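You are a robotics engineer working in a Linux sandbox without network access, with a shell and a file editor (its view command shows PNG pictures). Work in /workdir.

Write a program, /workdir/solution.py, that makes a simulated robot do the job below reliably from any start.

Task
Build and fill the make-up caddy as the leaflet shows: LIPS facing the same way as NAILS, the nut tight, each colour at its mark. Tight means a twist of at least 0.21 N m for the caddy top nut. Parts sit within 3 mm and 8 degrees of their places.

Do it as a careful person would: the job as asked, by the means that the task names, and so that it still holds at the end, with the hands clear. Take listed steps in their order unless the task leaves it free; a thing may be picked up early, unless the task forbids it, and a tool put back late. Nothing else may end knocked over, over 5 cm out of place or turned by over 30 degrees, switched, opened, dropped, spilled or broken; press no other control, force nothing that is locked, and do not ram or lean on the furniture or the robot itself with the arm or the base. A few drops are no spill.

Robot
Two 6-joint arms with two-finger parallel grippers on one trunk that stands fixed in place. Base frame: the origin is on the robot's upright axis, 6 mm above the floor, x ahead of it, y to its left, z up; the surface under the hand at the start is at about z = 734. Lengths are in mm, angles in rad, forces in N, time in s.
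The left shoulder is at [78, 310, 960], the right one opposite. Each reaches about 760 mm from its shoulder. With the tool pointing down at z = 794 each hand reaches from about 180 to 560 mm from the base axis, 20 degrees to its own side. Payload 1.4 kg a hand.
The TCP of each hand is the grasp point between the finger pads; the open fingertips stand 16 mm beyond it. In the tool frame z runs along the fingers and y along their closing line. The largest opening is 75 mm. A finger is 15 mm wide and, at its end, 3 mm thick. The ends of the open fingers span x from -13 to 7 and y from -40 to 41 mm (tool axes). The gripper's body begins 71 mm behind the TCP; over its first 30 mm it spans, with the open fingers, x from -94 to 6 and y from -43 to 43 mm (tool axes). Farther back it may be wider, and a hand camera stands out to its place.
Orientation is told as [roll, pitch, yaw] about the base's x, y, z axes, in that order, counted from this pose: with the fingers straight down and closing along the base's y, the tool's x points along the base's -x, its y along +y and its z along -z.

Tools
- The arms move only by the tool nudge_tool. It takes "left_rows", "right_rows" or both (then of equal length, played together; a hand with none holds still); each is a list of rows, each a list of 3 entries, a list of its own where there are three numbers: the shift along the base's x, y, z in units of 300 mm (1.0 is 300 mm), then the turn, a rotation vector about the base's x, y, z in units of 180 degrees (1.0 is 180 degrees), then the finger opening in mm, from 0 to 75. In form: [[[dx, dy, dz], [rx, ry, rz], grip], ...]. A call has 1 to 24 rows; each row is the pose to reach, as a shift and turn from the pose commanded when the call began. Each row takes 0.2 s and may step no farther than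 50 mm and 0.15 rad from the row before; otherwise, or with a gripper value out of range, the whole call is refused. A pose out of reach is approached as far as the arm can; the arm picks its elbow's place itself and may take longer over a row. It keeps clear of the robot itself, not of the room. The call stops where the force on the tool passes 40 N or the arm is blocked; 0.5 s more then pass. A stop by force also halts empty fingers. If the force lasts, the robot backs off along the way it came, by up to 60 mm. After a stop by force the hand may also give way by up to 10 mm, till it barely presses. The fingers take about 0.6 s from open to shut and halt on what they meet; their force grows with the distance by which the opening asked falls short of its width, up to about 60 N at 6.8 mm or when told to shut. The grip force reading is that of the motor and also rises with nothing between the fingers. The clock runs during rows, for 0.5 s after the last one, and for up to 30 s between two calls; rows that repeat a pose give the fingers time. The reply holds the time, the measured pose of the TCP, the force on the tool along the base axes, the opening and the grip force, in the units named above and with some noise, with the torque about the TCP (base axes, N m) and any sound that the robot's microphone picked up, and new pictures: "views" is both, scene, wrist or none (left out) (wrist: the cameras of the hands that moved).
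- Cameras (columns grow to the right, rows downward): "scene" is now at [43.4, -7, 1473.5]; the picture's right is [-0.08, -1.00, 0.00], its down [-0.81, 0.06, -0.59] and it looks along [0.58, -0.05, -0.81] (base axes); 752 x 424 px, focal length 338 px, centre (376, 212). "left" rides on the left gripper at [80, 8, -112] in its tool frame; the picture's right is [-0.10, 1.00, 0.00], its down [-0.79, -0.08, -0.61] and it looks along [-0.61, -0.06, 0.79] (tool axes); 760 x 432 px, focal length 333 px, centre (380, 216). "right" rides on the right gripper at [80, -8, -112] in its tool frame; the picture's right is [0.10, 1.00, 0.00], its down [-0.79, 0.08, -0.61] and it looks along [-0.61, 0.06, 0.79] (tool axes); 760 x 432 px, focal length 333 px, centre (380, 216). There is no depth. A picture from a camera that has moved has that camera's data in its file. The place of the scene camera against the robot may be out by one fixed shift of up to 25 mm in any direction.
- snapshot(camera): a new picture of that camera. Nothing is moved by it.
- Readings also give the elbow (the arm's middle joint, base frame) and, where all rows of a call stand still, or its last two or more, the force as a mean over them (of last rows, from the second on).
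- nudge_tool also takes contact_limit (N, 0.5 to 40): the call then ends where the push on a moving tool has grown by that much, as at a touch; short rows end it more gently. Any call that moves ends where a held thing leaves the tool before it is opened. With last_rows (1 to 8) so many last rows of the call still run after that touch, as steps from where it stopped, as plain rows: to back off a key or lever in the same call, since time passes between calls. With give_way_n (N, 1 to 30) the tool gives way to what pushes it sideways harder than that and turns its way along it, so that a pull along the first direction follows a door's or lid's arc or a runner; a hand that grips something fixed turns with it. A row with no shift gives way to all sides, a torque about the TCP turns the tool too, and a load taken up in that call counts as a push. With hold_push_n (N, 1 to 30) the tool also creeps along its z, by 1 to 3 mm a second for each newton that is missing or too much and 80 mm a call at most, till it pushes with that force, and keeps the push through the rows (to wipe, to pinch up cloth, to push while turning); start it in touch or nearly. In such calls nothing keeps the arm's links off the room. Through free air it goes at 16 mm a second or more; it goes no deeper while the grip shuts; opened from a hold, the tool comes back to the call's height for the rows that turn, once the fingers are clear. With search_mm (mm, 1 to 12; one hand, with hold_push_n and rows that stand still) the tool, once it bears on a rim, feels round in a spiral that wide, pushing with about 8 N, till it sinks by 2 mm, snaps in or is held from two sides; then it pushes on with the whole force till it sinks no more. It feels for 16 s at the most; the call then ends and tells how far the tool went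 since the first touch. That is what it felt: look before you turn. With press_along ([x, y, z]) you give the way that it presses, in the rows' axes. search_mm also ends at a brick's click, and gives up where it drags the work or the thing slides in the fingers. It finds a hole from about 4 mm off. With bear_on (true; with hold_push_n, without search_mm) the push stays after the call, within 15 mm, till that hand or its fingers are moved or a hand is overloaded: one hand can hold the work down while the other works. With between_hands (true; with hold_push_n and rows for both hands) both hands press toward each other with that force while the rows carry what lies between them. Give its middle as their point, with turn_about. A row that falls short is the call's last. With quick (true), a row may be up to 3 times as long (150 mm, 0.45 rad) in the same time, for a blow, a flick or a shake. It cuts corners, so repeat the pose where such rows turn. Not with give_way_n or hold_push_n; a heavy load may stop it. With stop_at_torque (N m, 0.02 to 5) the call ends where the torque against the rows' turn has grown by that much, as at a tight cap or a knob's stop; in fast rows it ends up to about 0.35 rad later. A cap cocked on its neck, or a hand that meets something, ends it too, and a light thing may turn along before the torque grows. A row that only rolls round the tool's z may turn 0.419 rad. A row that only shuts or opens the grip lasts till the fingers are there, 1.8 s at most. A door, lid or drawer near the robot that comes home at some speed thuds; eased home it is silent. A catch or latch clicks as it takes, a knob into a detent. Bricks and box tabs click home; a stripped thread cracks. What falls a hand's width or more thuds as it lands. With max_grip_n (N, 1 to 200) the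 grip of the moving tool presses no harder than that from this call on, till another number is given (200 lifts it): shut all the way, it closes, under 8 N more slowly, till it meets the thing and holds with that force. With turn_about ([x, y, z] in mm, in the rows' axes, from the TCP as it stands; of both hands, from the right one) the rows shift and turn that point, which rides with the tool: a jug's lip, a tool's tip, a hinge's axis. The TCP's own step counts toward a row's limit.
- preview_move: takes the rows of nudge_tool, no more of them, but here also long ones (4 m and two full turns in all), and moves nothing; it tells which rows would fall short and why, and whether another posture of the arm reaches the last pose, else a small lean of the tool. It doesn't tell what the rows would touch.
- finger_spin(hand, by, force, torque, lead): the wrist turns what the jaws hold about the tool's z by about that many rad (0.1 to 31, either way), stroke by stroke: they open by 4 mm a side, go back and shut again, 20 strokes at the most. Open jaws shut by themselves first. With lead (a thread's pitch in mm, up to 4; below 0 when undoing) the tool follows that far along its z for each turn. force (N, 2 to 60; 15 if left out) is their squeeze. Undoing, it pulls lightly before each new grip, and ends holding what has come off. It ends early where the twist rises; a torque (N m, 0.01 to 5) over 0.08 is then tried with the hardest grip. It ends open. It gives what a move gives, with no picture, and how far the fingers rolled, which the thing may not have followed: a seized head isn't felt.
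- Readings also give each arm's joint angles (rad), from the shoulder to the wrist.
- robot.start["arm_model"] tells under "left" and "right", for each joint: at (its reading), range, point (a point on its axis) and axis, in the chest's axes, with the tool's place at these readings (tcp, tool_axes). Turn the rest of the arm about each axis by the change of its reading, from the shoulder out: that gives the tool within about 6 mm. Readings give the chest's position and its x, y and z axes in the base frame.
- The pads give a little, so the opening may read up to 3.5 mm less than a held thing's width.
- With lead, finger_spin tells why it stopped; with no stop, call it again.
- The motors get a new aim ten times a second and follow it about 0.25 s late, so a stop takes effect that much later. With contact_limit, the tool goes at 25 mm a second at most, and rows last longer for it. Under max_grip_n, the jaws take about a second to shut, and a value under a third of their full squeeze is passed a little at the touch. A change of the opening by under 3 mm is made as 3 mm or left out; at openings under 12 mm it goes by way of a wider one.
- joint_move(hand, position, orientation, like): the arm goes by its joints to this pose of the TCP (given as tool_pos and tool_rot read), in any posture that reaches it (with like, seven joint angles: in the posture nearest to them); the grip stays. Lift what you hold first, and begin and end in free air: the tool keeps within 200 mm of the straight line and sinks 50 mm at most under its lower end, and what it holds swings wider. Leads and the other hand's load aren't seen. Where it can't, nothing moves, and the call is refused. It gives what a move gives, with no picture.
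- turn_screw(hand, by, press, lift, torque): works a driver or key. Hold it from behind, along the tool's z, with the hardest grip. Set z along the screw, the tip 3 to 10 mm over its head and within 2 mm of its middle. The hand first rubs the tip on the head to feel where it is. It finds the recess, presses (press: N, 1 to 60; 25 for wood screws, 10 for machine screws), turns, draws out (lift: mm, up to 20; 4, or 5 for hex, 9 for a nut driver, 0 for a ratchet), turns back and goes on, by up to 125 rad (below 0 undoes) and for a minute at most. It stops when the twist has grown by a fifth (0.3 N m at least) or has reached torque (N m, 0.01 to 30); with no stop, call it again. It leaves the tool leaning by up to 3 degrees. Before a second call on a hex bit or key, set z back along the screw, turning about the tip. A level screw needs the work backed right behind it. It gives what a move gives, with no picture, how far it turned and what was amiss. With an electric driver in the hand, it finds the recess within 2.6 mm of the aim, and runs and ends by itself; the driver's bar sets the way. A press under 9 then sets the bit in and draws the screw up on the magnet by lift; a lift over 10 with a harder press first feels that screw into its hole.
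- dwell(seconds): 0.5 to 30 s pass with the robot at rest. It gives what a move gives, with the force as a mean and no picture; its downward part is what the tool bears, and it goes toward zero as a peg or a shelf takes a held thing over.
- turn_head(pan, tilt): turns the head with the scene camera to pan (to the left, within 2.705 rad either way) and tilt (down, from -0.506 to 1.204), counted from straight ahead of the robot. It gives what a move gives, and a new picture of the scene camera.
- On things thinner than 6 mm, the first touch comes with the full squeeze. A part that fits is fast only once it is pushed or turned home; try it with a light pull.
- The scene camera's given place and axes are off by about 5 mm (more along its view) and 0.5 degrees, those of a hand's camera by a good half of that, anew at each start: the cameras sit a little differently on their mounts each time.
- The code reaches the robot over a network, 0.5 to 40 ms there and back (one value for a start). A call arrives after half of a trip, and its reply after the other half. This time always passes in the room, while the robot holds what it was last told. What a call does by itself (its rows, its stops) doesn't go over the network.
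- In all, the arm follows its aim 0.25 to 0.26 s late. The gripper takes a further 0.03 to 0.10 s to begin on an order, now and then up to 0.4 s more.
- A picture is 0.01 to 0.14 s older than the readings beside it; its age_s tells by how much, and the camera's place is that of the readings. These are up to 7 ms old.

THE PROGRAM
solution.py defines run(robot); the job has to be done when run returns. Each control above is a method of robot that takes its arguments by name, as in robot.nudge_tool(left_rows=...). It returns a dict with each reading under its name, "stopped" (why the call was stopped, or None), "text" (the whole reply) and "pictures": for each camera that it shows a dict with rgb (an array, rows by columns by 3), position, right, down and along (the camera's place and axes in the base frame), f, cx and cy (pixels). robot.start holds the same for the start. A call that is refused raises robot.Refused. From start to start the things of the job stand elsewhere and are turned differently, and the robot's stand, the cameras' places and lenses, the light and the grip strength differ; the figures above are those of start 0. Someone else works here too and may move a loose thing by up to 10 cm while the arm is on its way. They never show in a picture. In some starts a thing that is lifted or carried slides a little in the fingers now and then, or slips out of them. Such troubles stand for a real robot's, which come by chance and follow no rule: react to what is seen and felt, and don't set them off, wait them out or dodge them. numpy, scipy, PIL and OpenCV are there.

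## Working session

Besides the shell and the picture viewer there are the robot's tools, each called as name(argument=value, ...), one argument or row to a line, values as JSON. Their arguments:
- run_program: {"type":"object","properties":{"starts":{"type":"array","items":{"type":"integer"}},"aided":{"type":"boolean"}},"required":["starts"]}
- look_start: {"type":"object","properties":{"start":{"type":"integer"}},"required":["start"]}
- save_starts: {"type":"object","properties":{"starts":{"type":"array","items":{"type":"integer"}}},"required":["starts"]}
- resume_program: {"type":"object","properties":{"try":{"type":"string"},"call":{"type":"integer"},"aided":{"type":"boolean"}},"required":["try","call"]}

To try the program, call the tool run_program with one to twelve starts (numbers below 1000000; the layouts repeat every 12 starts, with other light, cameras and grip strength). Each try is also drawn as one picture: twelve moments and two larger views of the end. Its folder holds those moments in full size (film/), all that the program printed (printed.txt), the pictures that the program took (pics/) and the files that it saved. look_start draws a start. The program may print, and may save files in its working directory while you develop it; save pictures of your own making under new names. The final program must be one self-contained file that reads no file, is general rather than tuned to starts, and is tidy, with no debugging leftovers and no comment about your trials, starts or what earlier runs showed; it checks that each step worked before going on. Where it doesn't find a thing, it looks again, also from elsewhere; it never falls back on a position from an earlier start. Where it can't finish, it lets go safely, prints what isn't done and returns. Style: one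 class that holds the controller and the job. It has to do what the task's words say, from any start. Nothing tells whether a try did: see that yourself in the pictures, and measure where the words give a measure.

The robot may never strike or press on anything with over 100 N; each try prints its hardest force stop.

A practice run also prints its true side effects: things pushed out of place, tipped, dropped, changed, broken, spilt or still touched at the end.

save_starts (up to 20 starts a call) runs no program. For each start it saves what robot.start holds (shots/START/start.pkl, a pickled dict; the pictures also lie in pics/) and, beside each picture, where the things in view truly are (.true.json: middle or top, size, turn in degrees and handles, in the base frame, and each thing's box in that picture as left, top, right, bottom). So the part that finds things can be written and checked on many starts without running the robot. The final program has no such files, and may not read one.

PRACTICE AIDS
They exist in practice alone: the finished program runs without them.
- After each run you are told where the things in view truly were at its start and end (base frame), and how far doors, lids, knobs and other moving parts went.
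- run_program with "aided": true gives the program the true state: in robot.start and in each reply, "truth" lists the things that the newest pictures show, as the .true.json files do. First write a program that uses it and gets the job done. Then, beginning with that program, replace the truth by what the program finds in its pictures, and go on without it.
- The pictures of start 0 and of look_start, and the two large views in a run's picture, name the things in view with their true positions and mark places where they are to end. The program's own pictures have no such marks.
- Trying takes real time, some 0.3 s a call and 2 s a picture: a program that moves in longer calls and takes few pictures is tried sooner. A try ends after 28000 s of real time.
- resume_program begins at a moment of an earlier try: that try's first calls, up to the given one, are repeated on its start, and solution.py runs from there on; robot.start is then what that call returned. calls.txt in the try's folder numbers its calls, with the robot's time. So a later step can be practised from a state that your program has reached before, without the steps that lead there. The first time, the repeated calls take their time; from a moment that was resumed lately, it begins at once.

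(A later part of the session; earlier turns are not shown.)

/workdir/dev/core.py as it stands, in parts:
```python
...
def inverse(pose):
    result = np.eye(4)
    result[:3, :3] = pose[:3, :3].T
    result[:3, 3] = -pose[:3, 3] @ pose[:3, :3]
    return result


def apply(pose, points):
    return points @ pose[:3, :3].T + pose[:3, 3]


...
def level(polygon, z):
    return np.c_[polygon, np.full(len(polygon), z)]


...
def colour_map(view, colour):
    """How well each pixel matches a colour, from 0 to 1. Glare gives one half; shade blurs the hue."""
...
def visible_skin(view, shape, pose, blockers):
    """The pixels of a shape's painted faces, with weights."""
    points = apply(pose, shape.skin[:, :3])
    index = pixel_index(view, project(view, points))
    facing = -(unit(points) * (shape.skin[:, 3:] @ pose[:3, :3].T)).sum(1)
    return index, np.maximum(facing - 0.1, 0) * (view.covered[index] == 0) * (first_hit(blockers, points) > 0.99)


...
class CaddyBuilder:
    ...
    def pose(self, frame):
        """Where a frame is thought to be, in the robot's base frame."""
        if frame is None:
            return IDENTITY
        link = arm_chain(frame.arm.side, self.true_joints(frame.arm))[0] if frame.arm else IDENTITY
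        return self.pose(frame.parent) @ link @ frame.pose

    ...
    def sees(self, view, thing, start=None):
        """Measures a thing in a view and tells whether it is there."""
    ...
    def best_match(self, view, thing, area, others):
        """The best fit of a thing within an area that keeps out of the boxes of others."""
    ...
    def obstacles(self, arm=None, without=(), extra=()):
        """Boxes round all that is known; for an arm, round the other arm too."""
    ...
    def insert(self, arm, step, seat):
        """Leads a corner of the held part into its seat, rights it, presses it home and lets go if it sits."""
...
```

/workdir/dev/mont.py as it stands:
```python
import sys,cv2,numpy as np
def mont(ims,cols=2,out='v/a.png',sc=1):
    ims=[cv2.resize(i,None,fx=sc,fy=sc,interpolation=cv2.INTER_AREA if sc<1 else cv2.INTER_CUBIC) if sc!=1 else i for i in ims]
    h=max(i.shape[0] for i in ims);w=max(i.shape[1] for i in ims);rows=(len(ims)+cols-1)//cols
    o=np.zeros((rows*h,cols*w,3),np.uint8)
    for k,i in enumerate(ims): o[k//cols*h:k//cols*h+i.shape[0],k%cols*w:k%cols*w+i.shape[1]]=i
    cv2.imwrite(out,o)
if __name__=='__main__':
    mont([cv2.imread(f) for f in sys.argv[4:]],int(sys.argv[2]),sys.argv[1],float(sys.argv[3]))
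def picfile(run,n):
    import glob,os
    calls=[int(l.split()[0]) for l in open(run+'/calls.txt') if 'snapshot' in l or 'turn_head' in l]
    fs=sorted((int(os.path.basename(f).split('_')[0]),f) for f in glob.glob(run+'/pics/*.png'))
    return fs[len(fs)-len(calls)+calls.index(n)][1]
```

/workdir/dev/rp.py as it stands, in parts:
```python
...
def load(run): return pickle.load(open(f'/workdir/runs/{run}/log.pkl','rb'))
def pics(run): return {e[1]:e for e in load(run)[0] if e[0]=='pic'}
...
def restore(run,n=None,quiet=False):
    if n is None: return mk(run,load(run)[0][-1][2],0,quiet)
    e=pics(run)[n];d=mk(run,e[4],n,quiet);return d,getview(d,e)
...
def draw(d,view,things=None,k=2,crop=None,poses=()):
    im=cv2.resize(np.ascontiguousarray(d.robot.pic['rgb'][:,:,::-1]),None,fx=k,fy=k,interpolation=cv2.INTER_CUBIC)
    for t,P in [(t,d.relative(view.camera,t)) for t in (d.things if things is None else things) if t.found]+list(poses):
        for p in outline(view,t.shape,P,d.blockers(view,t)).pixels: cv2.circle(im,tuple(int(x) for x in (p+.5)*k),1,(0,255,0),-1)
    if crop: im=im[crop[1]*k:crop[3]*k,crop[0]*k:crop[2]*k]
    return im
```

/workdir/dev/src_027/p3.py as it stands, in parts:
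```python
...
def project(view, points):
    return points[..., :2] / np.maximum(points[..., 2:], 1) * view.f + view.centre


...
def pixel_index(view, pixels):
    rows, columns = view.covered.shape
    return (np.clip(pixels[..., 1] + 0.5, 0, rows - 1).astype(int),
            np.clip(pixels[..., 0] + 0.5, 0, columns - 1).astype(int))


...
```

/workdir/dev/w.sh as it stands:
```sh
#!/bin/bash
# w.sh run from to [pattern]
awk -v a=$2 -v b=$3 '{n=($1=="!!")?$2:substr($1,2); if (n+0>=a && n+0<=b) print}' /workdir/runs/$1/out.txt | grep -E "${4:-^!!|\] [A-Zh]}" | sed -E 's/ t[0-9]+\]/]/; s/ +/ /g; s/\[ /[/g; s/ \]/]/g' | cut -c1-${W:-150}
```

run_program(
  starts=[84,97,86,87,88,89,90,91,92,93,94,95],
  aided=true,
)

```text
start 84: the program ran to its end; ended at 1472 s after 722 calls; force stops 0; side effects: none; picture: runs/028_start84/film.png
truly, at the start (base frame, mm): caddy base middle [544.0, -30.0, 807.0], turned -16.0 degrees; caddy divider middle [478.0, 287.0, 793.0], turned -93.0 degrees; caddy divider middle [513.0, 286.0, 793.0], turned -93.0 degrees; caddy divider middle [548.0, 284.0, 793.0], turned -93.0 degrees; caddy divider middle [583.0, 283.0, 793.0], turned -93.0 degrees; teal nail varnish middle [584.0, -369.0, 787.0], turned -83.0 degrees; yellow nail varnish middle [586.0, -269.0, 787.0], turned -103.0 degrees; blue nail varnish middle [633.0, -420.0, 787.0], turned -76.0 degrees; green nail varnish middle [635.0, -320.0, 787.0], turned -96.0 degrees; caddy top tier middle [720.0, 246.0, 771.0], turned 9.0 degrees; beige square lipstick middle [510.0, -342.0, 787.0], turned -91.0 degrees; pink square lipstick middle [448.0, -406.0, 787.0], turned -91.0 degrees; orange square lipstick middle [511.0, -277.0, 787.0], turned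 -91.0 degrees; red square lipstick middle [450.0, -341.0, 787.0], turned -91.0 degrees; purple square lipstick middle [508.0, -407.0, 787.0], turned -91.0 degrees; brown square lipstick middle [451.0, -276.0, 787.0], turned -91.0 degrees
truly, at the end (base frame, mm): caddy base middle [338.0, 21.0, 807.0], turned -59.0 degrees; caddy divider middle [363.0, -22.0, 796.0], turned -59.0 degrees; caddy divider middle [312.0, 64.0, 796.0], turned 120.0 degrees; caddy divider middle [381.0, 47.0, 796.0], turned 31.0 degrees; caddy divider middle [294.0, -4.0, 796.0], turned -150.0 degrees; teal nail varnish middle [244.0, 47.0, 790.0], turned 31.0 degrees; yellow nail varnish middle [315.0, -73.0, 790.0], turned -58.0 degrees; blue nail varnish middle [361.0, 116.0, 790.0], turned -58.0 degrees; green nail varnish middle [431.0, -5.0, 790.0], turned -59.0 degrees; caddy top tier middle [338.0, 21.0, 847.0], turned -59.0 degrees; beige square lipstick middle [292.0, 41.0, 880.0], turned 120.0 degrees; pink square lipstick middle [314.0, 6.0, 880.0], turned -60.0 degrees; orange square lipstick middle [333.0, -29.0, 880.0], turned -61.0 degrees; red square lipstick middle [342.0, 70.0, 880.0], turned 120.0 degrees; purple square lipstick middle [363.0, 35.0, 880.0], turned 29.0 degrees; brown square lipstick middle [384.0, 1.0, 880.0], turned -60.0 degrees
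The caddy is built and filled.

start 97: the program ran to its end; ended at 24 s after 14 calls; force stops 0; side effects: none; picture: runs/028_start97/film.png
truly, at the start (base frame, mm): caddy base middle [490.0, -249.0, 793.0], turned -79.0 degrees; caddy divider middle [450.0, 95.0, 779.0], turned -101.0 degrees; caddy divider middle [484.0, 88.0, 779.0], turned -101.0 degrees; caddy divider middle [519.0, 81.0, 779.0], turned -101.0 degrees; caddy divider middle [553.0, 75.0, 779.0], turned -101.0 degrees; teal nail varnish middle [446.0, -558.0, 774.0], turned -100.0 degrees; yellow nail varnish middle [478.0, -463.0, 774.0], turned -120.0 degrees; blue nail varnish middle [478.0, -621.0, 774.0], turned -93.0 degrees; green nail varnish middle [510.0, -527.0, 774.0], turned -113.0 degrees; caddy top tier middle [667.0, 134.0, 757.0], turned 110.0 degrees; beige square lipstick middle [383.0, -511.0, 774.0], turned -108.0 degrees; pink square lipstick middle [306.0, -553.0, 774.0], turned -108.0 degrees; orange square lipstick middle [404.0, -449.0, 774.0], turned -108.0 degrees; red square lipstick middle [326.0, -492.0, 774.0], turned -108.0 degrees; purple square lipstick middle [363.0, -572.0, 774.0], turned -108.0 degrees; brown square lipstick middle [347.0, -430.0, 774.0], turned -108.0 degrees
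truly, at the end (base frame, mm): caddy base middle [490.0, -249.0, 793.0], turned -79.0 degrees; caddy divider middle [450.0, 95.0, 779.0], turned -101.0 degrees; caddy divider middle [484.0, 88.0, 779.0], turned -101.0 degrees; caddy divider middle [519.0, 81.0, 779.0], turned -101.0 degrees; caddy divider middle [553.0, 75.0, 779.0], turned -101.0 degrees; teal nail varnish middle [446.0, -558.0, 774.0], turned -100.0 degrees; yellow nail varnish middle [478.0, -463.0, 774.0], turned -120.0 degrees; blue nail varnish middle [478.0, -621.0, 774.0], turned -93.0 degrees; green nail varnish middle [510.0, -527.0, 774.0], turned -113.0 degrees; caddy top tier middle [667.0, 134.0, 757.0], turned 110.0 degrees; beige square lipstick middle [383.0, -511.0, 774.0], turned -108.0 degrees; pink square lipstick middle [306.0, -553.0, 774.0], turned -108.0 degrees; orange square lipstick middle [404.0, -449.0, 774.0], turned -108.0 degrees; red square lipstick middle [326.0, -492.0, 774.0], turned -108.0 degrees; purple square lipstick middle [363.0, -572.0, 774.0], turned -108.0 degrees; brown square lipstick middle [347.0, -430.0, 774.0], turned -108.0 degrees
Stopped: the base or a tray was not found. Not done: all steps.

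start 86: the program ran to its end; ended at 858 s after 389 calls; force stops 0; side effects: none; picture: runs/028_start86/film.png
truly, at the start (base frame, mm): caddy base middle [492.0, 21.0, 796.0], turned -158.0 degrees; caddy divider middle [388.0, 367.0, 783.0], turned -84.0 degrees; caddy divider middle [423.0, 370.0, 783.0], turned -84.0 degrees; caddy divider middle [458.0, 374.0, 783.0], turned -84.0 degrees; caddy divider middle [493.0, 378.0, 783.0], turned -84.0 degrees; teal nail varnish middle [634.0, -260.0, 777.0], turned -76.0 degrees; yellow nail varnish middle [624.0, -161.0, 777.0], turned -96.0 degrees; blue nail varnish middle [688.0, -305.0, 777.0], turned -69.0 degrees; green nail varnish middle [678.0, -205.0, 777.0], turned -89.0 degrees; caddy top tier middle [580.0, 343.0, 761.0], turned -99.0 degrees; beige square lipstick middle [557.0, -242.0, 777.0], turned -84.0 degrees; pink square lipstick middle [503.0, -313.0, 777.0], turned -84.0 degrees; orange square lipstick middle [550.0, -178.0, 777.0], turned -84.0 degrees; red square lipstick middle [497.0, -248.0, 777.0], turned -84.0 degrees; purple square lipstick middle [563.0, -307.0, 777.0], turned -84.0 degrees; brown square lipstick middle [490.0, -184.0, 777.0], turned -84.0 degrees
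truly, at the end (base frame, mm): caddy base middle [333.0, 30.0, 796.0], turned -155.0 degrees; caddy divider middle [288.0, 9.0, 786.0], turned -155.0 degrees; caddy divider middle [235.0, -214.0, 770.0], turned -2.0 degrees; caddy divider middle [456.0, 374.0, 783.0], turned -83.0 degrees; caddy divider middle [491.0, 378.0, 783.0], turned -83.0 degrees; teal nail varnish middle [634.0, -260.0, 777.0], turned -76.0 degrees; yellow nail varnish middle [624.0, -161.0, 777.0], turned -96.0 degrees; blue nail varnish middle [688.0, -305.0, 777.0], turned -69.0 degrees; green nail varnish middle [678.0, -205.0, 777.0], turned -89.0 degrees; caddy top tier middle [579.0, 344.0, 761.0], turned -99.0 degrees; beige square lipstick middle [557.0, -242.0, 777.0], turned -84.0 degrees; pink square lipstick middle [503.0, -313.0, 777.0], turned -84.0 degrees; orange square lipstick middle [550.0, -178.0, 777.0], turned -84.0 degrees; red square lipstick middle [497.0, -248.0, 777.0], turned -84.0 degrees; purple square lipstick middle [563.0, -307.0, 777.0], turned -84.0 degrees; brown square lipstick middle [490.0, -184.0, 777.0], turned -84.0 degrees
Stopped: divider: it cannot be taken where it seems to be. Not done: divider, divider, divider, green varnish, blue varnish, yellow varnish, teal varnish, tier, nut, brown lipstick, purple lipstick, red lipstick, orange lipstick, pink lipstick, beige lipstick.

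start 87: the program ran to its end; ended at 1342 s after 682 calls; force stops 0; side effects: none; picture: runs/028_start87/film.png
truly, at the start (base frame, mm): caddy base middle [494.0, -63.0, 804.0], turned -97.0 degrees; caddy divider middle [480.0, 280.0, 791.0], turned -93.0 degrees; caddy divider middle [515.0, 278.0, 791.0], turned -93.0 degrees; caddy divider middle [550.0, 276.0, 791.0], turned -93.0 degrees; caddy divider middle [585.0, 275.0, 791.0], turned -93.0 degrees; teal nail varnish middle [555.0, -355.0, 785.0], turned -82.0 degrees; yellow nail varnish middle [555.0, -255.0, 785.0], turned -102.0 degrees; blue nail varnish middle [605.0, -405.0, 785.0], turned -75.0 degrees; green nail varnish middle [605.0, -305.0, 785.0], turned -95.0 degrees; caddy top tier middle [683.0, 308.0, 769.0], turned -43.0 degrees; beige square lipstick middle [480.0, -329.0, 785.0], turned -90.0 degrees; pink square lipstick middle [420.0, -394.0, 785.0], turned -90.0 degrees; orange square lipstick middle [480.0, -264.0, 785.0], turned -90.0 degrees; red square lipstick middle [420.0, -329.0, 785.0], turned -90.0 degrees; purple square lipstick middle [480.0, -394.0, 785.0], turned -90.0 degrees; brown square lipstick middle [420.0, -264.0, 785.0], turned -90.0 degrees
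truly, at the end (base frame, mm): caddy base middle [342.0, 10.0, 804.0], turned -54.0 degrees; caddy divider middle [371.0, -30.0, 793.0], turned -54.0 degrees; caddy divider middle [313.0, 51.0, 794.0], turned 125.0 degrees; caddy divider middle [383.0, 40.0, 794.0], turned 36.0 degrees; caddy divider middle [302.0, -19.0, 794.0], turned -145.0 degrees; teal nail varnish middle [247.0, 27.0, 788.0], turned 36.0 degrees; yellow nail varnish middle [328.0, -86.0, 788.0], turned -55.0 degrees; blue nail varnish middle [357.0, 106.0, 788.0], turned -54.0 degrees; green nail varnish middle [437.0, -7.0, 788.0], turned -54.0 degrees; caddy top tier middle [342.0, 10.0, 845.0], turned -53.0 degrees; beige square lipstick middle [295.0, 25.0, 878.0], turned -53.0 degrees; pink square lipstick middle [319.0, -7.0, 878.0], turned 38.0 degrees; orange square lipstick middle [342.0, -39.0, 878.0], turned -143.0 degrees; red square lipstick middle [341.0, 59.0, 878.0], turned 36.0 degrees; purple square lipstick middle [366.0, 28.0, 878.0], turned 38.0 degrees; brown square lipstick middle [390.0, -4.0, 878.0], turned -142.0 degrees
The caddy is built and filled.

start 88: the program ran to its end; ended at 844 s after 442 calls; force stops 0; side effects: none; picture: runs/028_start88/film.png
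truly, at the start (base frame, mm): caddy base middle [505.0, -37.0, 809.0], turned -107.0 degrees; caddy divider middle [406.0, 276.0, 795.0], turned -83.0 degrees; caddy divider middle [441.0, 280.0, 795.0], turned -83.0 degrees; caddy divider middle [476.0, 284.0, 795.0], turned -83.0 degrees; caddy divider middle [511.0, 288.0, 795.0], turned -83.0 degrees; teal nail varnish middle [632.0, -347.0, 790.0], turned -77.0 degrees; yellow nail varnish middle [623.0, -247.0, 790.0], turned -97.0 degrees; blue nail varnish middle [686.0, -392.0, 790.0], turned -70.0 degrees; green nail varnish middle [677.0, -293.0, 790.0], turned -90.0 degrees; caddy top tier middle [622.0, 367.0, 774.0], turned 28.0 degrees; beige square lipstick middle [555.0, -329.0, 790.0], turned -85.0 degrees; pink square lipstick middle [501.0, -399.0, 790.0], turned -85.0 degrees; orange square lipstick middle [549.0, -264.0, 790.0], turned -85.0 degrees; red square lipstick middle [495.0, -334.0, 790.0], turned -85.0 degrees; purple square lipstick middle [561.0, -394.0, 790.0], turned -85.0 degrees; brown square lipstick middle [489.0, -270.0, 790.0], turned -85.0 degrees
truly, at the end (base frame, mm): caddy base middle [282.0, 17.0, 809.0], turned -63.0 degrees; caddy divider middle [305.0, -28.0, 798.0], turned -63.0 degrees; caddy divider middle [260.0, 61.0, 798.0], turned 117.0 degrees; caddy divider middle [327.0, 39.0, 798.0], turned 27.0 degrees; caddy divider middle [238.0, -6.0, 798.0], turned -153.0 degrees; teal nail varnish middle [632.0, -347.0, 790.0], turned -77.0 degrees; yellow nail varnish middle [623.0, -247.0, 790.0], turned -97.0 degrees; blue nail varnish middle [775.0, -375.0, 762.0], turned -80.0 degrees; green nail varnish middle [375.0, -16.0, 793.0], turned -63.0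 degrees; caddy top tier middle [621.0, 367.0, 774.0], turned 28.0 degrees; beige square lipstick middle [555.0, -329.0, 790.0], turned -85.0 degrees; pink square lipstick middle [501.0, -399.0, 790.0], turned -85.0 degrees; orange square lipstick middle [549.0, -264.0, 790.0], turned -85.0 degrees; red square lipstick middle [495.0, -334.0, 790.0], turned -85.0 degrees; purple square lipstick middle [561.0, -394.0, 790.0], turned -85.0 degrees; brown square lipstick middle [489.0, -270.0, 790.0], turned -85.0 degrees
Stopped: blue varnish: it cannot be taken where it seems to be. Not done: blue varnish, yellow varnish, teal varnish, tier, nut, brown lipstick, purple lipstick, red lipstick, orange lipstick, pink lipstick, beige lipstick.

start 89: the program ran to its end; ended at 1401 s after 694 calls; force stops 0; side effects: none; picture: runs/028_start89/film.png
truly, at the start (base frame, mm): caddy base middle [476.0, 44.0, 801.0], turned 135.0 degrees; caddy divider middle [434.0, 359.0, 788.0], turned -88.0 degrees; caddy divider middle [469.0, 361.0, 788.0], turned -88.0 degrees; caddy divider middle [504.0, 362.0, 788.0], turned -88.0 degrees; caddy divider middle [539.0, 364.0, 788.0], turned -88.0 degrees; teal nail varnish middle [608.0, -267.0, 782.0], turned -79.0 degrees; yellow nail varnish middle [603.0, -167.0, 782.0], turned -99.0 degrees; blue nail varnish middle [661.0, -314.0, 782.0], turned -72.0 degrees; green nail varnish middle [655.0, -214.0, 782.0], turned -92.0 degrees; caddy top tier middle [628.0, 403.0, 766.0], turned 57.0 degrees; beige square lipstick middle [532.0, -246.0, 782.0], turned -87.0 degrees; pink square lipstick middle [475.0, -314.0, 782.0], turned -87.0 degrees; orange square lipstick middle [529.0, -181.0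, 782.0], turned -87.0 degrees; red square lipstick middle [472.0, -249.0, 782.0], turned -87.0 degrees; purple square lipstick middle [535.0, -311.0, 782.0], turned -87.0 degrees; brown square lipstick middle [469.0, -184.0, 782.0], turned -87.0 degrees
truly, at the end (base frame, mm): caddy base middle [351.0, 35.0, 801.0], turned 40.0 degrees; caddy divider middle [389.0, 67.0, 791.0], turned 39.0 degrees; caddy divider middle [313.0, 4.0, 791.0], turned -141.0 degrees; caddy divider middle [319.0, 74.0, 791.0], turned 130.0 degrees; caddy divider middle [383.0, -3.0, 791.0], turned -51.0 degrees; teal nail varnish middle [341.0, -63.0, 785.0], turned 40.0 degrees; yellow nail varnish middle [448.0, 27.0, 785.0], turned -140.0 degrees; blue nail varnish middle [254.0, 42.0, 785.0], turned 41.0 degrees; green nail varnish middle [361.0, 132.0, 785.0], turned -50.0 degrees; caddy top tier middle [351.0, 36.0, 842.0], turned 39.0 degrees; beige square lipstick middle [338.0, -13.0, 875.0], turned -50.0 degrees; pink square lipstick middle [369.0, 13.0, 875.0], turned 129.0 degrees; orange square lipstick middle [400.0, 38.0, 875.0], turned -50.0 degrees; red square lipstick middle [302.0, 34.0, 875.0], turned -50.0 degrees; purple square lipstick middle [333.0, 58.0, 875.0], turned 40.0 degrees; brown square lipstick middle [364.0, 83.0, 875.0], turned -140.0 degrees
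The caddy is built and filled.

start 90: the program ran to its end; ended at 1462 s after 712 calls; force stops 0; side effects: none; picture: runs/028_start90/film.png
truly, at the start (base frame, mm): caddy base middle [544.0, -52.0, 797.0], turned -106.0 degrees; caddy divider middle [465.0, 296.0, 783.0], turned -93.0 degrees; caddy divider middle [500.0, 295.0, 783.0], turned -93.0 degrees; caddy divider middle [535.0, 293.0, 783.0], turned -93.0 degrees; caddy divider middle [570.0, 291.0, 783.0], turned -93.0 degrees; teal nail varnish middle [572.0, -353.0, 777.0], turned -78.0 degrees; yellow nail varnish middle [565.0, -253.0, 777.0], turned -98.0 degrees; blue nail varnish middle [625.0, -399.0, 777.0], turned -71.0 degrees; green nail varnish middle [618.0, -299.0, 777.0], turned -91.0 degrees; caddy top tier middle [684.0, 343.0, 761.0], turned -120.0 degrees; beige square lipstick middle [495.0, -333.0, 777.0], turned -86.0 degrees; pink square lipstick middle [440.0, -402.0, 777.0], turned -86.0 degrees; orange square lipstick middle [491.0, -268.0, 777.0], turned -86.0 degrees; red square lipstick middle [435.0, -337.0, 777.0], turned -86.0 degrees; purple square lipstick middle [500.0, -398.0, 777.0], turned -86.0 degrees; brown square lipstick middle [431.0, -272.0, 777.0], turned -86.0 degrees
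truly, at the end (base frame, mm): caddy base middle [318.0, 31.0, 797.0], turned -62.0 degrees; caddy divider middle [341.0, -14.0, 786.0], turned -62.0 degrees; caddy divider middle [295.0, 75.0, 786.0], turned 117.0 degrees; caddy divider middle [362.0, 54.0, 786.0], turned 28.0 degrees; caddy divider middle [273.0, 8.0, 786.0], turned -153.0 degrees; teal nail varnish middle [226.0, 62.0, 780.0], turned 117.0 degrees; yellow nail varnish middle [290.0, -62.0, 780.0], turned 27.0 degrees; blue nail varnish middle [346.0, 124.0, 780.0], turned 28.0 degrees; green nail varnish middle [411.0, 0.0, 780.0], turned -153.0 degrees; caddy top tier middle [318.0, 30.0, 837.0], turned -62.0 degrees; beige square lipstick middle [274.0, 52.0, 870.0], turned 28.0 degrees; pink square lipstick middle [292.0, 17.0, 870.0], turned 28.0 degrees; orange square lipstick middle [311.0, -18.0, 870.0], turned -62.0 degrees; red square lipstick middle [325.0, 80.0, 870.0], turned 118.0 degrees; purple square lipstick middle [343.0, 44.0, 870.0], turned -63.0 degrees; brown square lipstick middle [362.0, 8.0, 870.0], turned -152.0 degrees
The caddy is built and filled.

start 91: the program ran to its end; ended at 1372 s after 692 calls; force stops 0; side effects: none; picture: runs/028_start91/film.png
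truly, at the start (base frame, mm): caddy base middle [539.0, -39.0, 798.0], turned 28.0 degrees; caddy divider middle [387.0, 303.0, 784.0], turned -83.0 degrees; caddy divider middle [422.0, 307.0, 784.0], turned -83.0 degrees; caddy divider middle [457.0, 311.0, 784.0], turned -83.0 degrees; caddy divider middle [491.0, 316.0, 784.0], turned -83.0 degrees; teal nail varnish middle [598.0, -332.0, 779.0], turned -74.0 degrees; yellow nail varnish middle [584.0, -233.0, 779.0], turned -94.0 degrees; blue nail varnish middle [654.0, -375.0, 779.0], turned -67.0 degrees; green nail varnish middle [640.0, -276.0, 779.0], turned -87.0 degrees; caddy top tier middle [582.0, 344.0, 763.0], turned -146.0 degrees; beige square lipstick middle [520.0, -318.0, 779.0], turned -82.0 degrees; pink square lipstick middle [469.0, -390.0, 779.0], turned -82.0 degrees; orange square lipstick middle [511.0, -253.0, 779.0], turned -82.0 degrees; red square lipstick middle [461.0, -326.0, 779.0], turned -82.0 degrees; purple square lipstick middle [529.0, -382.0, 779.0], turned -82.0 degrees; brown square lipstick middle [452.0, -261.0, 779.0], turned -82.0 degrees
truly, at the end (base frame, mm): caddy base middle [327.0, 4.0, 798.0], turned 29.0 degrees; caddy divider middle [371.0, 28.0, 787.0], turned 29.0 degrees; caddy divider middle [283.0, -21.0, 787.0], turned -152.0 degrees; caddy divider middle [303.0, 48.0, 787.0], turned 119.0 degrees; caddy divider middle [351.0, -40.0, 787.0], turned -61.0 degrees; teal nail varnish middle [298.0, -90.0, 782.0], turned 29.0 degrees; yellow nail varnish middle [421.0, -22.0, 782.0], turned -60.0 degrees; blue nail varnish middle [233.0, 29.0, 782.0], turned 30.0 degrees; green nail varnish middle [355.0, 96.0, 782.0], turned -62.0 degrees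; caddy top tier middle [327.0, 4.0, 839.0], turned 29.0 degrees; beige square lipstick middle [306.0, -41.0, 872.0], turned 30.0 degrees; pink square lipstick middle [341.0, -21.0, 872.0], turned 30.0 degrees; orange square lipstick middle [377.0, -2.0, 871.0], turned 30.0 degrees; red square lipstick middle [278.0, 10.0, 872.0], turned -62.0 degrees; purple square lipstick middle [314.0, 30.0, 872.0], turned 29.0 degrees; brown square lipstick middle [348.0, 49.0, 871.0], turned -61.0 degrees
The caddy is built and filled.

start 92: the program ran to its end; ended at 1522 s after 726 calls; force stops 1, the hardest at 40 N; side effects: none; picture: runs/028_start92/film.png
truly, at the start (base frame, mm): caddy base middle [484.0, -96.0, 811.0], turned 124.0 degrees; caddy divider middle [442.0, 240.0, 797.0], turned -88.0 degrees; caddy divider middle [477.0, 242.0, 797.0], turned -88.0 degrees; caddy divider middle [512.0, 243.0, 797.0], turned -88.0 degrees; caddy divider middle [547.0, 245.0, 797.0], turned -88.0 degrees; teal nail varnish middle [605.0, -402.0, 792.0], turned -83.0 degrees; yellow nail varnish middle [607.0, -302.0, 792.0], turned -103.0 degrees; blue nail varnish middle [654.0, -453.0, 792.0], turned -76.0 degrees; green nail varnish middle [656.0, -353.0, 792.0], turned -96.0 degrees; caddy top tier middle [692.0, 198.0, 776.0], turned -179.0 degrees; beige square lipstick middle [531.0, -375.0, 792.0], turned -91.0 degrees; pink square lipstick middle [469.0, -439.0, 792.0], turned -91.0 degrees; orange square lipstick middle [532.0, -310.0, 792.0], turned -91.0 degrees; red square lipstick middle [471.0, -374.0, 792.0], turned -91.0 degrees; purple square lipstick middle [529.0, -440.0, 792.0], turned -91.0 degrees; brown square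 lipstick middle [472.0, -309.0, 792.0], turned -91.0 degrees
truly, at the end (base frame, mm): caddy base middle [302.0, 3.0, 811.0], turned 111.0 degrees; caddy divider middle [284.0, 49.0, 800.0], turned 111.0 degrees; caddy divider middle [321.0, -44.0, 800.0], turned -69.0 degrees; caddy divider middle [256.0, -16.0, 800.0], turned -159.0 degrees; caddy divider middle [349.0, 22.0, 800.0], turned 21.0 degrees; teal nail varnish middle [392.0, -37.0, 795.0], turned 22.0 degrees; yellow nail varnish middle [340.0, 93.0, 795.0], turned -70.0 degrees; blue nail varnish middle [265.0, -87.0, 795.0], turned 22.0 degrees; green nail varnish middle [214.0, 43.0, 795.0], turned 111.0 degrees; caddy top tier middle [302.0, 3.0, 852.0], turned 114.0 degrees; beige square lipstick middle [345.0, -21.0, 885.0], turned 115.0 degrees; pink square lipstick middle [330.0, 15.0, 885.0], turned 24.0 degrees; orange square lipstick middle [312.0, 51.0, 885.0], turned 24.0 degrees; red square lipstick middle [292.0, -45.0, 885.0], turned 25.0 degrees; purple square lipstick middle [276.0, -9.0, 885.0], turned 24.0 degrees; brown square lipstick middle [259.0, 28.0, 885.0], turned 114.0 degrees
The caddy is built and filled.

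start 93: the program ran to its end; ended at 1355 s after 668 calls; force stops 0; side effects: none; picture: runs/028_start93/film.png
truly, at the start (base frame, mm): caddy base middle [494.0, -59.0, 805.0], turned 109.0 degrees; caddy divider middle [343.0, 286.0, 792.0], turned -69.0 degrees; caddy divider middle [376.0, 299.0, 792.0], turned -69.0 degrees; caddy divider middle [409.0, 311.0, 792.0], turned -69.0 degrees; caddy divider middle [441.0, 324.0, 792.0], turned -69.0 degrees; teal nail varnish middle [643.0, -309.0, 786.0], turned -70.0 degrees; yellow nail varnish middle [623.0, -211.0, 786.0], turned -90.0 degrees; blue nail varnish middle [702.0, -347.0, 786.0], turned -63.0 degrees; green nail varnish middle [682.0, -249.0, 786.0], turned -83.0 degrees; caddy top tier middle [574.0, 205.0, 769.0], turned 14.0 degrees; beige square lipstick middle [565.0, -300.0, 786.0], turned -78.0 degrees; pink square lipstick middle [519.0, -375.0, 786.0], turned -78.0 degrees; orange square lipstick middle [551.0, -236.0, 786.0], turned -78.0 degrees; red square lipstick middle [506.0, -312.0, 786.0], turned -78.0 degrees; purple square lipstick middle [578.0, -363.0, 786.0], turned -78.0 degrees; brown square lipstick middle [493.0, -248.0, 786.0], turned -78.0 degrees
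truly, at the end (base frame, mm): caddy base middle [344.0, -21.0, 805.0], turned 35.0 degrees; caddy divider middle [386.0, 7.0, 794.0], turned 35.0 degrees; caddy divider middle [303.0, -50.0, 795.0], turned -146.0 degrees; caddy divider middle [316.0, 20.0, 795.0], turned 125.0 degrees; caddy divider middle [372.0, -63.0, 795.0], turned -55.0 degrees; teal nail varnish middle [325.0, -117.0, 789.0], turned 37.0 degrees; yellow nail varnish middle [440.0, -38.0, 789.0], turned -144.0 degrees; blue nail varnish middle [248.0, -6.0, 789.0], turned 35.0 degrees; green nail varnish middle [362.0, 75.0, 789.0], turned -55.0 degrees; caddy top tier middle [344.0, -21.0, 846.0], turned 34.0 degrees; beige square lipstick middle [327.0, -66.0, 879.0], turned -55.0 degrees; pink square lipstick middle [360.0, -45.0, 879.0], turned 125.0 degrees; orange square lipstick middle [394.0, -23.0, 879.0], turned -56.0 degrees; red square lipstick middle [295.0, -19.0, 879.0], turned -56.0 degrees; purple square lipstick middle [327.0, 3.0, 879.0], turned 124.0 degrees; brown square lipstick middle [361.0, 25.0, 879.0], turned -56.0 degrees
The caddy is built and filled.

start 94: the program ran to its end; ended at 1445 s after 736 calls; force stops 0; side effects: none; picture: runs/028_start94/film.png
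truly, at the start (base frame, mm): caddy base middle [521.0, -185.0, 809.0], turned -1.0 degrees; caddy divider middle [441.0, 237.0, 796.0], turned -96.0 degrees; caddy divider middle [476.0, 234.0, 796.0], turned -96.0 degrees; caddy divider middle [510.0, 230.0, 796.0], turned -96.0 degrees; caddy divider middle [545.0, 227.0, 796.0], turned -96.0 degrees; teal nail varnish middle [542.0, -456.0, 790.0], turned -87.0 degrees; yellow nail varnish middle [551.0, -357.0, 790.0], turned -107.0 degrees; blue nail varnish middle [588.0, -510.0, 790.0], turned -80.0 degrees; green nail varnish middle [596.0, -411.0, 790.0], turned -100.0 degrees; caddy top tier middle [688.0, 189.0, 773.0], turned -178.0 degrees; beige square lipstick middle [469.0, -425.0, 790.0], turned -95.0 degrees; pink square lipstick middle [404.0, -484.0, 790.0], turned -95.0 degrees; orange square lipstick middle [475.0, -360.0, 790.0], turned -95.0 degrees; red square lipstick middle [410.0, -420.0, 790.0], turned -95.0 degrees; purple square lipstick middle [464.0, -490.0, 790.0], turned -95.0 degrees; brown square lipstick middle [415.0, -355.0, 790.0], turned -95.0 degrees
truly, at the end (base frame, mm): caddy base middle [334.0, -48.0, 809.0], turned 118.0 degrees; caddy divider middle [312.0, -4.0, 799.0], turned 118.0 degrees; caddy divider middle [358.0, -93.0, 799.0], turned -63.0 degrees; caddy divider middle [290.0, -71.0, 799.0], turned -153.0 degrees; caddy divider middle [378.0, -26.0, 799.0], turned 28.0 degrees; teal nail varnish middle [427.0, -79.0, 793.0], turned 28.0 degrees; yellow nail varnish middle [362.0, 45.0, 793.0], turned -62.0 degrees; blue nail varnish middle [307.0, -142.0, 793.0], turned 28.0 degrees; green nail varnish middle [242.0, -17.0, 793.0], turned 29.0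 degrees; caddy top tier middle [334.0, -48.0, 850.0], turned 117.0 degrees; beige square lipstick middle [378.0, -70.0, 883.0], turned 28.0 degrees; pink square lipstick middle [361.0, -35.0, 883.0], turned -63.0 degrees; orange square lipstick middle [342.0, 0.0, 883.0], turned 28.0 degrees; red square lipstick middle [327.0, -97.0, 883.0], turned 117.0 degrees; purple square lipstick middle [309.0, -62.0, 883.0], turned 28.0 degrees; brown square lipstick middle [290.0, -27.0, 883.0], turned 28.0 degrees
The caddy is built and filled.

start 95: the program ran to its end; ended at 1383 s after 688 calls; force stops 0; side effects: none; picture: runs/028_start95/film.png
truly, at the start (base frame, mm): caddy base middle [508.0, 42.0, 803.0], turned -162.0 degrees; caddy divider middle [403.0, 356.0, 790.0], turned -85.0 degrees; caddy divider middle [438.0, 358.0, 790.0], turned -85.0 degrees; caddy divider middle [473.0, 361.0, 790.0], turned -85.0 degrees; caddy divider middle [508.0, 364.0, 790.0], turned -85.0 degrees; teal nail varnish middle [548.0, -287.0, 784.0], turned -79.0 degrees; yellow nail varnish middle [543.0, -187.0, 784.0], turned -99.0 degrees; blue nail varnish middle [600.0, -334.0, 784.0], turned -72.0 degrees; green nail varnish middle [595.0, -234.0, 784.0], turned -92.0 degrees; caddy top tier middle [603.0, 420.0, 768.0], turned 146.0 degrees; beige square lipstick middle [471.0, -266.0, 784.0], turned -87.0 degrees; pink square lipstick middle [415.0, -333.0, 784.0], turned -87.0 degrees; orange square lipstick middle [468.0, -201.0, 784.0], turned -87.0 degrees; red square lipstick middle [412.0, -269.0, 784.0], turned -87.0 degrees; purple square lipstick middle [475.0, -330.0, 784.0], turned -87.0 degrees; brown square lipstick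 middle [408.0, -204.0, 784.0], turned -87.0 degrees
truly, at the end (base frame, mm): caddy base middle [351.0, 18.0, 803.0], turned 38.0 degrees; caddy divider middle [391.0, 48.0, 793.0], turned 38.0 degrees; caddy divider middle [313.0, -13.0, 793.0], turned -142.0 degrees; caddy divider middle [321.0, 58.0, 793.0], turned 128.0 degrees; caddy divider middle [382.0, -21.0, 793.0], turned -52.0 degrees; teal nail varnish middle [339.0, -79.0, 787.0], turned -52.0 degrees; yellow nail varnish middle [448.0, 8.0, 787.0], turned -141.0 degrees; blue nail varnish middle [255.0, 28.0, 787.0], turned 39.0 degrees; green nail varnish middle [364.0, 114.0, 787.0], turned -51.0 degrees; caddy top tier middle [351.0, 19.0, 844.0], turned 37.0 degrees; beige square lipstick middle [337.0, -28.0, 877.0], turned -143.0 degrees; pink square lipstick middle [368.0, -5.0, 877.0], turned 127.0 degrees; orange square lipstick middle [401.0, 19.0, 877.0], turned -141.0 degrees; red square lipstick middle [302.0, 17.0, 877.0], turned -53.0 degrees; purple square lipstick middle [334.0, 42.0, 877.0], turned 127.0 degrees; brown square lipstick middle [365.0, 66.0, 877.0], turned -142.0 degrees
The caddy is built and filled.
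```

```bash
cd /workdir
cat runs/028_start97/out.txt | cut -c1-110 | head -30; echo; dev/w.sh 028_start86 0 9999 '^!!|SETBACK|LOST|RESTAGE|TAKE|TOOK|SITS|INSERTED|UPSET|RESISTS|DISLODGE|HOVER|TURN|SETDOWN|DRAG|hunt.*True' | tail -n +24 | head -40
```

```text
[4 t6]   . s base             q0.99 e0.99 p0.99 sh1.00 s0.4 d8.1 r0.5 
[4 t6] hunt base True 0.99 [ 475.8 -233.2  736. ] yaw -79.5 tilt 0.0
[4 t6]   . s tray             q0.96 e0.96 p0.60 sh1.00 s0.4 d18.4 r1.5 
[4 t6] hunt tray True 0.96 [ 397.9 -504.7  735.1] yaw 71.4 tilt 0.4
[4 t6] hunt tray False 0.71 
[6 t9]   . s base             q0.99 e0.99 p0.99 sh1.00 s0.3 d4.0 r0.0 
[6 t9]   . s tray             q0.85 e0.90 p0.50 sh1.00 s0.7 d0.5 r0.1 
[6 t9] hunt tray False 0.71 
[8 t12]   . s base             q0.98 e0.98 p0.98 sh1.00 s0.3 d2.9 r0.1 
[8 t12]   . s tray             q0.94 e0.94 p0.57 sh0.99 s1.0 d0.3 r0.1 
[8 t12] hunt tray False 0.61 
[10 t14]   . s base             q0.99 e0.99 p0.99 sh1.00 s0.3 d2.5 r0.1 
[10 t14]   . s tray             q0.96 e0.96 p0.60 sh1.00 s0.8 d0.6 r0.1 
[10 t14] hunt tray False 0.67 
[12 t15]   . s base             q0.98 e0.98 p0.99 sh1.00 s0.1 d0.9 r0.0 
[12 t15]   . s tray             q0.94 e0.94 p0.55 sh1.00 s0.6 d0.2 r0.1 
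[12 t15] hunt tray False 0.61 
[14 t24] cpu 5 11:04:45 11:05:11

[75] TURN 0 [356.4 20.7 732.8] yaw -157.4 tilt 0.0
[75] TAKE divider left [397. 365.5 738.4] yaw -83.8 tilt 0.1 tilt 0 [-16. 0. 70.]
[85] TOOK True 5.1 [-0.1 0.4 2. 0.7 1.6 -1.5]
[87] HOVER divider [1 -1]
[108] HOVER divider [1 1]
[129] HOVER divider [-1 -1]
[150] HOVER divider [-1 1]
[173] INSERTED divider True
[175] SITS divider True 0.9 [-0.3 0. 2.2] [1.7 1.3 1.9]
[175] TAKE divider left [432.2 369.5 738.1] yaw -83.9 tilt 0.3 tilt 10 [-15.9 0. 69.3]
[189] TOOK True 5.1 [-0.2 0.5 1.8 0.8 1.4 -1.6]
[191] HOVER divider [1 -1]
[197] UPSET divider right
[213] HOVER divider [0 0]
[216] UPSET divider right
[216] hunt base True 0.9 [352.7 23.3 732.3] yaw -155.3 tilt 0.2
[234] HOVER divider [0 0]
[237] UPSET divider right
[240] UPSET divider right
[255] HOVER divider [0 0]
[258] UPSET divider right
[261] UPSET divider right
[276] HOVER divider [0 0]
[297] HOVER divider [0 0]
[300] hunt base True 0.91 [340.1 28.1 732.1] yaw -155.2 tilt 0.2
[318] INSERTED divider False
[318] SETDOWN divider
!! 320 nudge_tool {'left hand out of reach, approached as far as the arm can': "row 1 (row 1: the arm would meet the robot's body; short by 39.0 mm an
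!! 322 nudge_tool {'left hand out of reach, approached as far as the arm can': "row 1 (row 1: the arm would meet the robot's body; short by 17.0 mm an
!! 323 nudge_tool {'left hand out of reach, approached as far as the arm can': "row 1 (row 1: the arm would meet the robot's body; short by 21.0 mm an
!! 324 nudge_tool {'left hand out of reach, approached as far as the arm can': "row 1 (row 1: the arm would meet the robot's body; short by 20.0 mm an
!! 326 nudge_tool {'left hand out of reach, approached as far as the arm can': "row 1 (row 1: the arm would meet the robot's body; short by 9.0 mm and
!! 329 nudge_tool {'left hand out of reach, approached as far as the arm can': "row 1 (row 1: the arm would meet the robot's body; short by 9.0 mm and
[336] hunt divider True 0.96 [282.4 -215. 767.6] yaw 64.1 tilt 89.9
[338] RESTAGE divider 0
[338] RESTAGED False
[338] DISLODGE divider [282.6 -215.2 767.4] yaw -68.0 tilt 89.9
[338] LOST divider [282.6 -215.2 767.4] yaw -68.0 tilt 89.9
[338] SETBACK divider it cannot be taken where it seems to be ['dislodge']
[343] hunt divider True 0.95 [282.2 -215. 767.3] yaw 100.3 tilt 90.1
```

```bash
cd /workdir; dev/w.sh 028_start88 270 9999 '^!!|SETBACK|LOST|RESTAGE|TAKE|TOOK|SITS|INSERTED|UPSET|RESISTS|DISLODGE|HOVER|TURN|SETDOWN|DRAG|hunt.*True' | head -22; echo; dev/w.sh 028_start92 0 9999 '^!!|SETBACK|LOST|RESTAGE|TOOK False|SITS.*False|INSERTED.*False|UPSET|DISLODGE|tier (left|right)'
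```

```text
[271] INSERTED green varnish True
[272] SITS green varnish True 0.65 [0.4 -0.4 -0.] [0. 0.9 0.2]
[272] TAKE blue varnish right [702.1 -393.6 750.2] yaw 18.2 tilt 0.1 tilt 40 [-2.9 1. 61.9]
[282] TOOK True 15.8 [-0.2 1.2 0.7 0.6 1.5 -0.1]
[284] HOVER blue varnish [-1 -1]
!! 285 nudge_tool {'stopped': 'stopped in row 4 (right hand): the held thing left the tool; the commanded pose is now the measured one'}
[285] SETBACK blue varnish it slipped out of the fingers ['insert', 'hover', 'approach', 'watch']
[285] LOST blue varnish [710.2 -396.8 855.6] yaw 17.9 tilt 5.3
[292] hunt blue varnish True 0.89 [753.2 -382.6 760.] yaw 93.5 tilt 89.9
[294] RESTAGE blue varnish 0
[294] RESTAGED False
[294] DISLODGE blue varnish [754.1 -384. 760.4] yaw -87.4 tilt 90.3
[294] LOST blue varnish [754.1 -384. 760.4] yaw -87.4 tilt 90.3
[294] SETBACK blue varnish it cannot be taken where it seems to be ['dislodge']
[333] SETBACK blue varnish the blue varnish was not found again ['locate']
[341] hunt blue varnish True 0.89 [754. -383.2 760.1] yaw 103.2 tilt 90.0
[343] RESTAGE blue varnish 0
[343] RESTAGED False
[343] DISLODGE blue varnish [754.1 -384. 760.5] yaw -95.4 tilt 90.5
[343] LOST blue varnish [754.1 -384. 760.5] yaw -95.4 tilt 90.5
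[343] SETBACK blue varnish it cannot be taken where it seems to be ['dislodge']
[382] SETBACK blue varnish the blue varnish was not found again ['locate']

[247] UPSET green varnish right
[356] TAKE tier left [687.6 196.7 765.] yaw -179.4 tilt 17.0 tilt 60 [6.1 -0. 24.5]
!! 372 nudge_tool {'stopped': 'stopped in row 5 (left hand): the force on the tool passed its limit at 40 N (the readings are from after the stop); th
[377] UPSET tier right
[399] RESTAGE nut 380
[406] TOOK False 43.9 [0.6 1.2 0.7 1.4 2. -1.3]
[406] RESTAGED True
!! 511 nudge_tool {'stopped': 'stopped in row 6 (left hand): the torque grew by the amount asked; the commanded pose is now the measured one'}
[561] UPSET brown lipstick right
```

```bash
cd /workdir; python3 - <<'E'
import sys; sys.path.insert(0,'/workdir/dev')
from rp import *
d,v=restore('028_start97',8,True)
t=[t for t in d.trays if not t.found][0]
d2,v2=restore('028_start97',6,True)
t=[t for t in d2.trays if not t.found][0]
for x in [d2.base]+d2.trays:
    if x.found: d2.sees(v2,x)
m=d2.best_match(v2,t,t.area,d2.obstacles(without=d2.trays)); print(m.fit.edges,m.fit.paint,m.fit.surprise,m.fit.share)
a=draw(d2,v2,[],2,(150,80,600,330),[(t,m.fit.pose)])
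c=cv2.resize((colour_map(v2,'tray')*255).astype(np.uint8),None,fx=2,fy=2)[160:660,300:1200]
idx,w=visible_skin(v2,t.shape,m.fit.pose,[]); print(v2.white, np.percentile(cv2.cvtColor((v2.soft/v2.white)[idx][w>.1][None],cv2.COLOR_RGB2HSV)[0],[10,30,50,70,90],axis=0).T*[[1],[100],[100]])
cv2.imwrite('v/a.png',np.hstack([a,cv2.cvtColor(c,8)])[:, :1500])
E
grep -h 'hunt tray True' runs/02[0148]*/out.txt | awk '{print $6}' | sort | head -14 | tr '\n' ' '; grep -c 'hunt tray False' runs/02[0148]*/out.txt | grep -v ':0'
```

```text
0.7241482610421611 0.6972368819288685 2.0040412989776453 0.9999999952606635
[177.3 211.1 217.9] [[32.2 33.7 35.  36.8 40.8]
 [10.3 15.2 16.3 16.6 17. ]
 [63.7 66.5 68.2 71.7 75.8]]
0.8 0.81 0.82 0.83 0.86 0.87 0.87 0.87 0.87 0.87 0.88 0.88 0.88 0.89 runs/024_start77/out.txt:4
runs/028_start88/out.txt:1
runs/028_start97/out.txt:5
```

View /workdir/v/a.png

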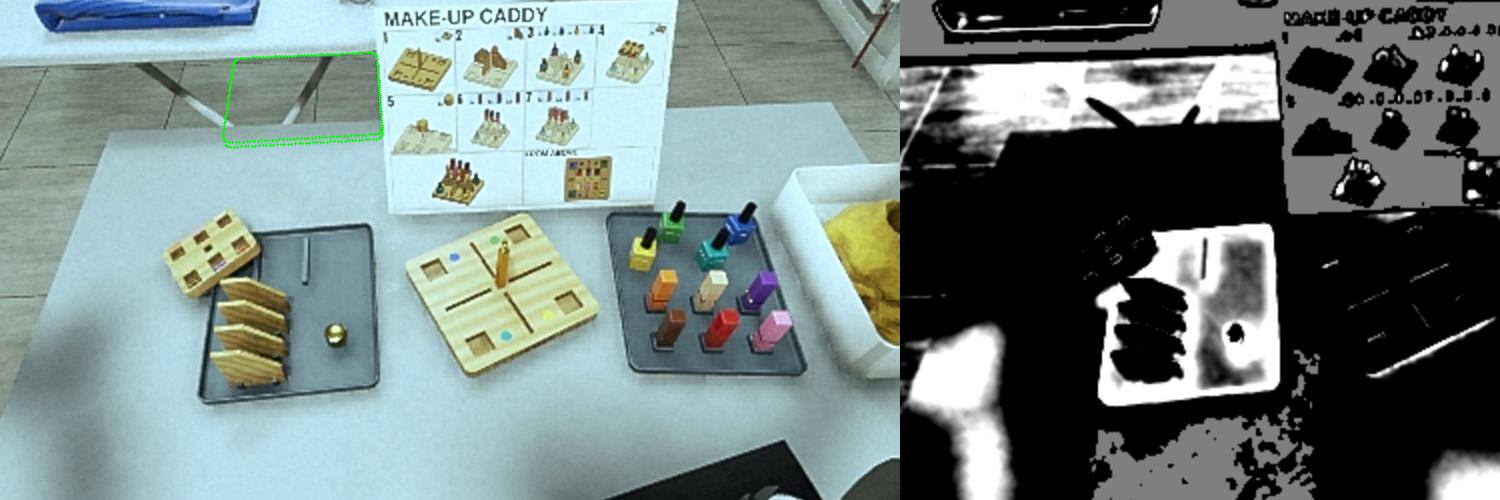

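```bash
cd /workdir; cat > dev/t31.py <<'E'
"""cache first scene views with the later estimate of base and trays"""
import sys; sys.path.insert(0,'/workdir/dev')
from rp import *
out={}
for r in sorted(glob.glob('/workdir/runs/0[12]*_start*/log.pkl')):
    run=r.split('/')[-2]; s=int(run.split('start')[1])
    if run[:3] in ('023',) or run<'018': continue
    try: P=pics(run)
    except Exception as e: continue
    sc=[e for e in P.values() if e[2]=='scene']
    if not sc or sc[0][1]>6: continue
    st=[e for e in P.values() if e[2]!='scene']
    ref=[(t.kind,(st[0][4]['table'].pose@t.pose)) for t in [st[0][4]['base']]+st[0][4]['trays']] if st else None
    out[s]=(run,[e[1] for e in sc],ref)
pickle.dump(out,open('/workdir/dev/t31.pkl','wb')); print(len(out))
E
python3 dev/t31.py; cat > dev/t32.py <<'E'
import sys; sys.path.insert(0,'/workdir/dev')
from rp import *
C=pickle.load(open('/workdir/dev/t31.pkl','rb')); R=[];V={}
for s,(run,ns,ref) in C.items():
    V[s]=[(pics(run)[n],run) for n in ns]
    if not ref: continue
    d,v=restore(run,ns[0],True)
    pts=level(np.array(list(product(np.linspace(-100,100,15),np.linspace(-120,120,15)))),5)
    for k,P in ref[1:]:
        idx=pixel_index(v,project(v,apply(inverse(d.pose(d.scene))@P,pts))); rgb=(v.soft/v.white)[idx]; rgb=rgb[rgb.min(1)>.6*rgb.max(1)]
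        R.append((s,*cv2.cvtColor(np.median(rgb,0)[None,None],cv2.COLOR_RGB2HSV)[0,0],np.percentile(rgb.max(1),85)))
R=np.array(R); print(np.percentile(R[:,1:],[0,2,10,50,90,98,100],axis=0).T*[[1],[100],[100],[100]])
pickle.dump(V,open('/workdir/dev/t32.pkl','wb'))
E
python3 dev/t32.py; sed -n '/^def rate_poses/,/^def /p' dev/src/p3.py
```

```text
66
[[ 22.6 122.6 177.6 201.4 208.  212.2 223.8]
 [  1.2   1.7   4.3   8.5  12.1  14.   17.7]
 [ 31.4  38.   41.3  48.4  64.9  70.2  72.1]
 [ 44.1  46.6  48.8  58.8  77.6  97.6 104.2]]
def rate_poses(view, shape, colour, poses, scale, depth):
    """How well many poses agree with the edges (to within scale pixels) and the colour."""
    edges, skin, rates = shape.coarse, shape.skin.astype(np.float32), []
    corners = edges.points + edges.bevel * unit(edges.first + edges.second)
    for batch in np.array_split(poses.astype(np.float32), 1 + len(poses) // 300):
        axes, places = batch[:, :3, :3].transpose(0, 2, 1), batch[:, None, :3, 3]
        eyes = -(axes * places).sum(2)
        first, second = (eyes @ n.T > (edges.points * n).sum(1) for n in (edges.first, edges.second))
        points = corners @ axes + places
        along = project_along(view, points, edges.along @ axes)
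        weight = ((first ^ second) | (first & edges.sharp)) * edges.weight * np.hypot(along[..., 0], along[..., 1])
        direction = np.rint(np.arctan2(along[..., 1], along[..., 0]) * (DIRECTIONS / math.pi)).astype(int)
        index = pixel_index(view, project(view, points))
        match = 1 / (1 + (edge_distances(view)[(direction % DIRECTIONS,) + index] / scale) ** 2)
        rate = (weight * np.where(points[..., Z] < depth[index] + 3, match, 0.35)).sum(1) / (weight.sum(1) + 1e-6)
        if colour:
            points = skin[:, :3] @ axes + places
            index = pixel_index(view, project(view, points))
            weight = np.maximum(eyes @ skin[:, 3:].T - (skin[:, :3] * skin[:, 3:]).sum(1), 0)
            match = np.where(points[..., Z] < depth[index] + 3, colour_map(view, colour)[index], 0.5)
            rate += 0.5 * (weight * match).sum(1) / (weight.sum(1) + 1e-6)
        rates.append(rate)
    return np.concatenate(rates)


def pixel_slopes(view, pose, points, normals):
```

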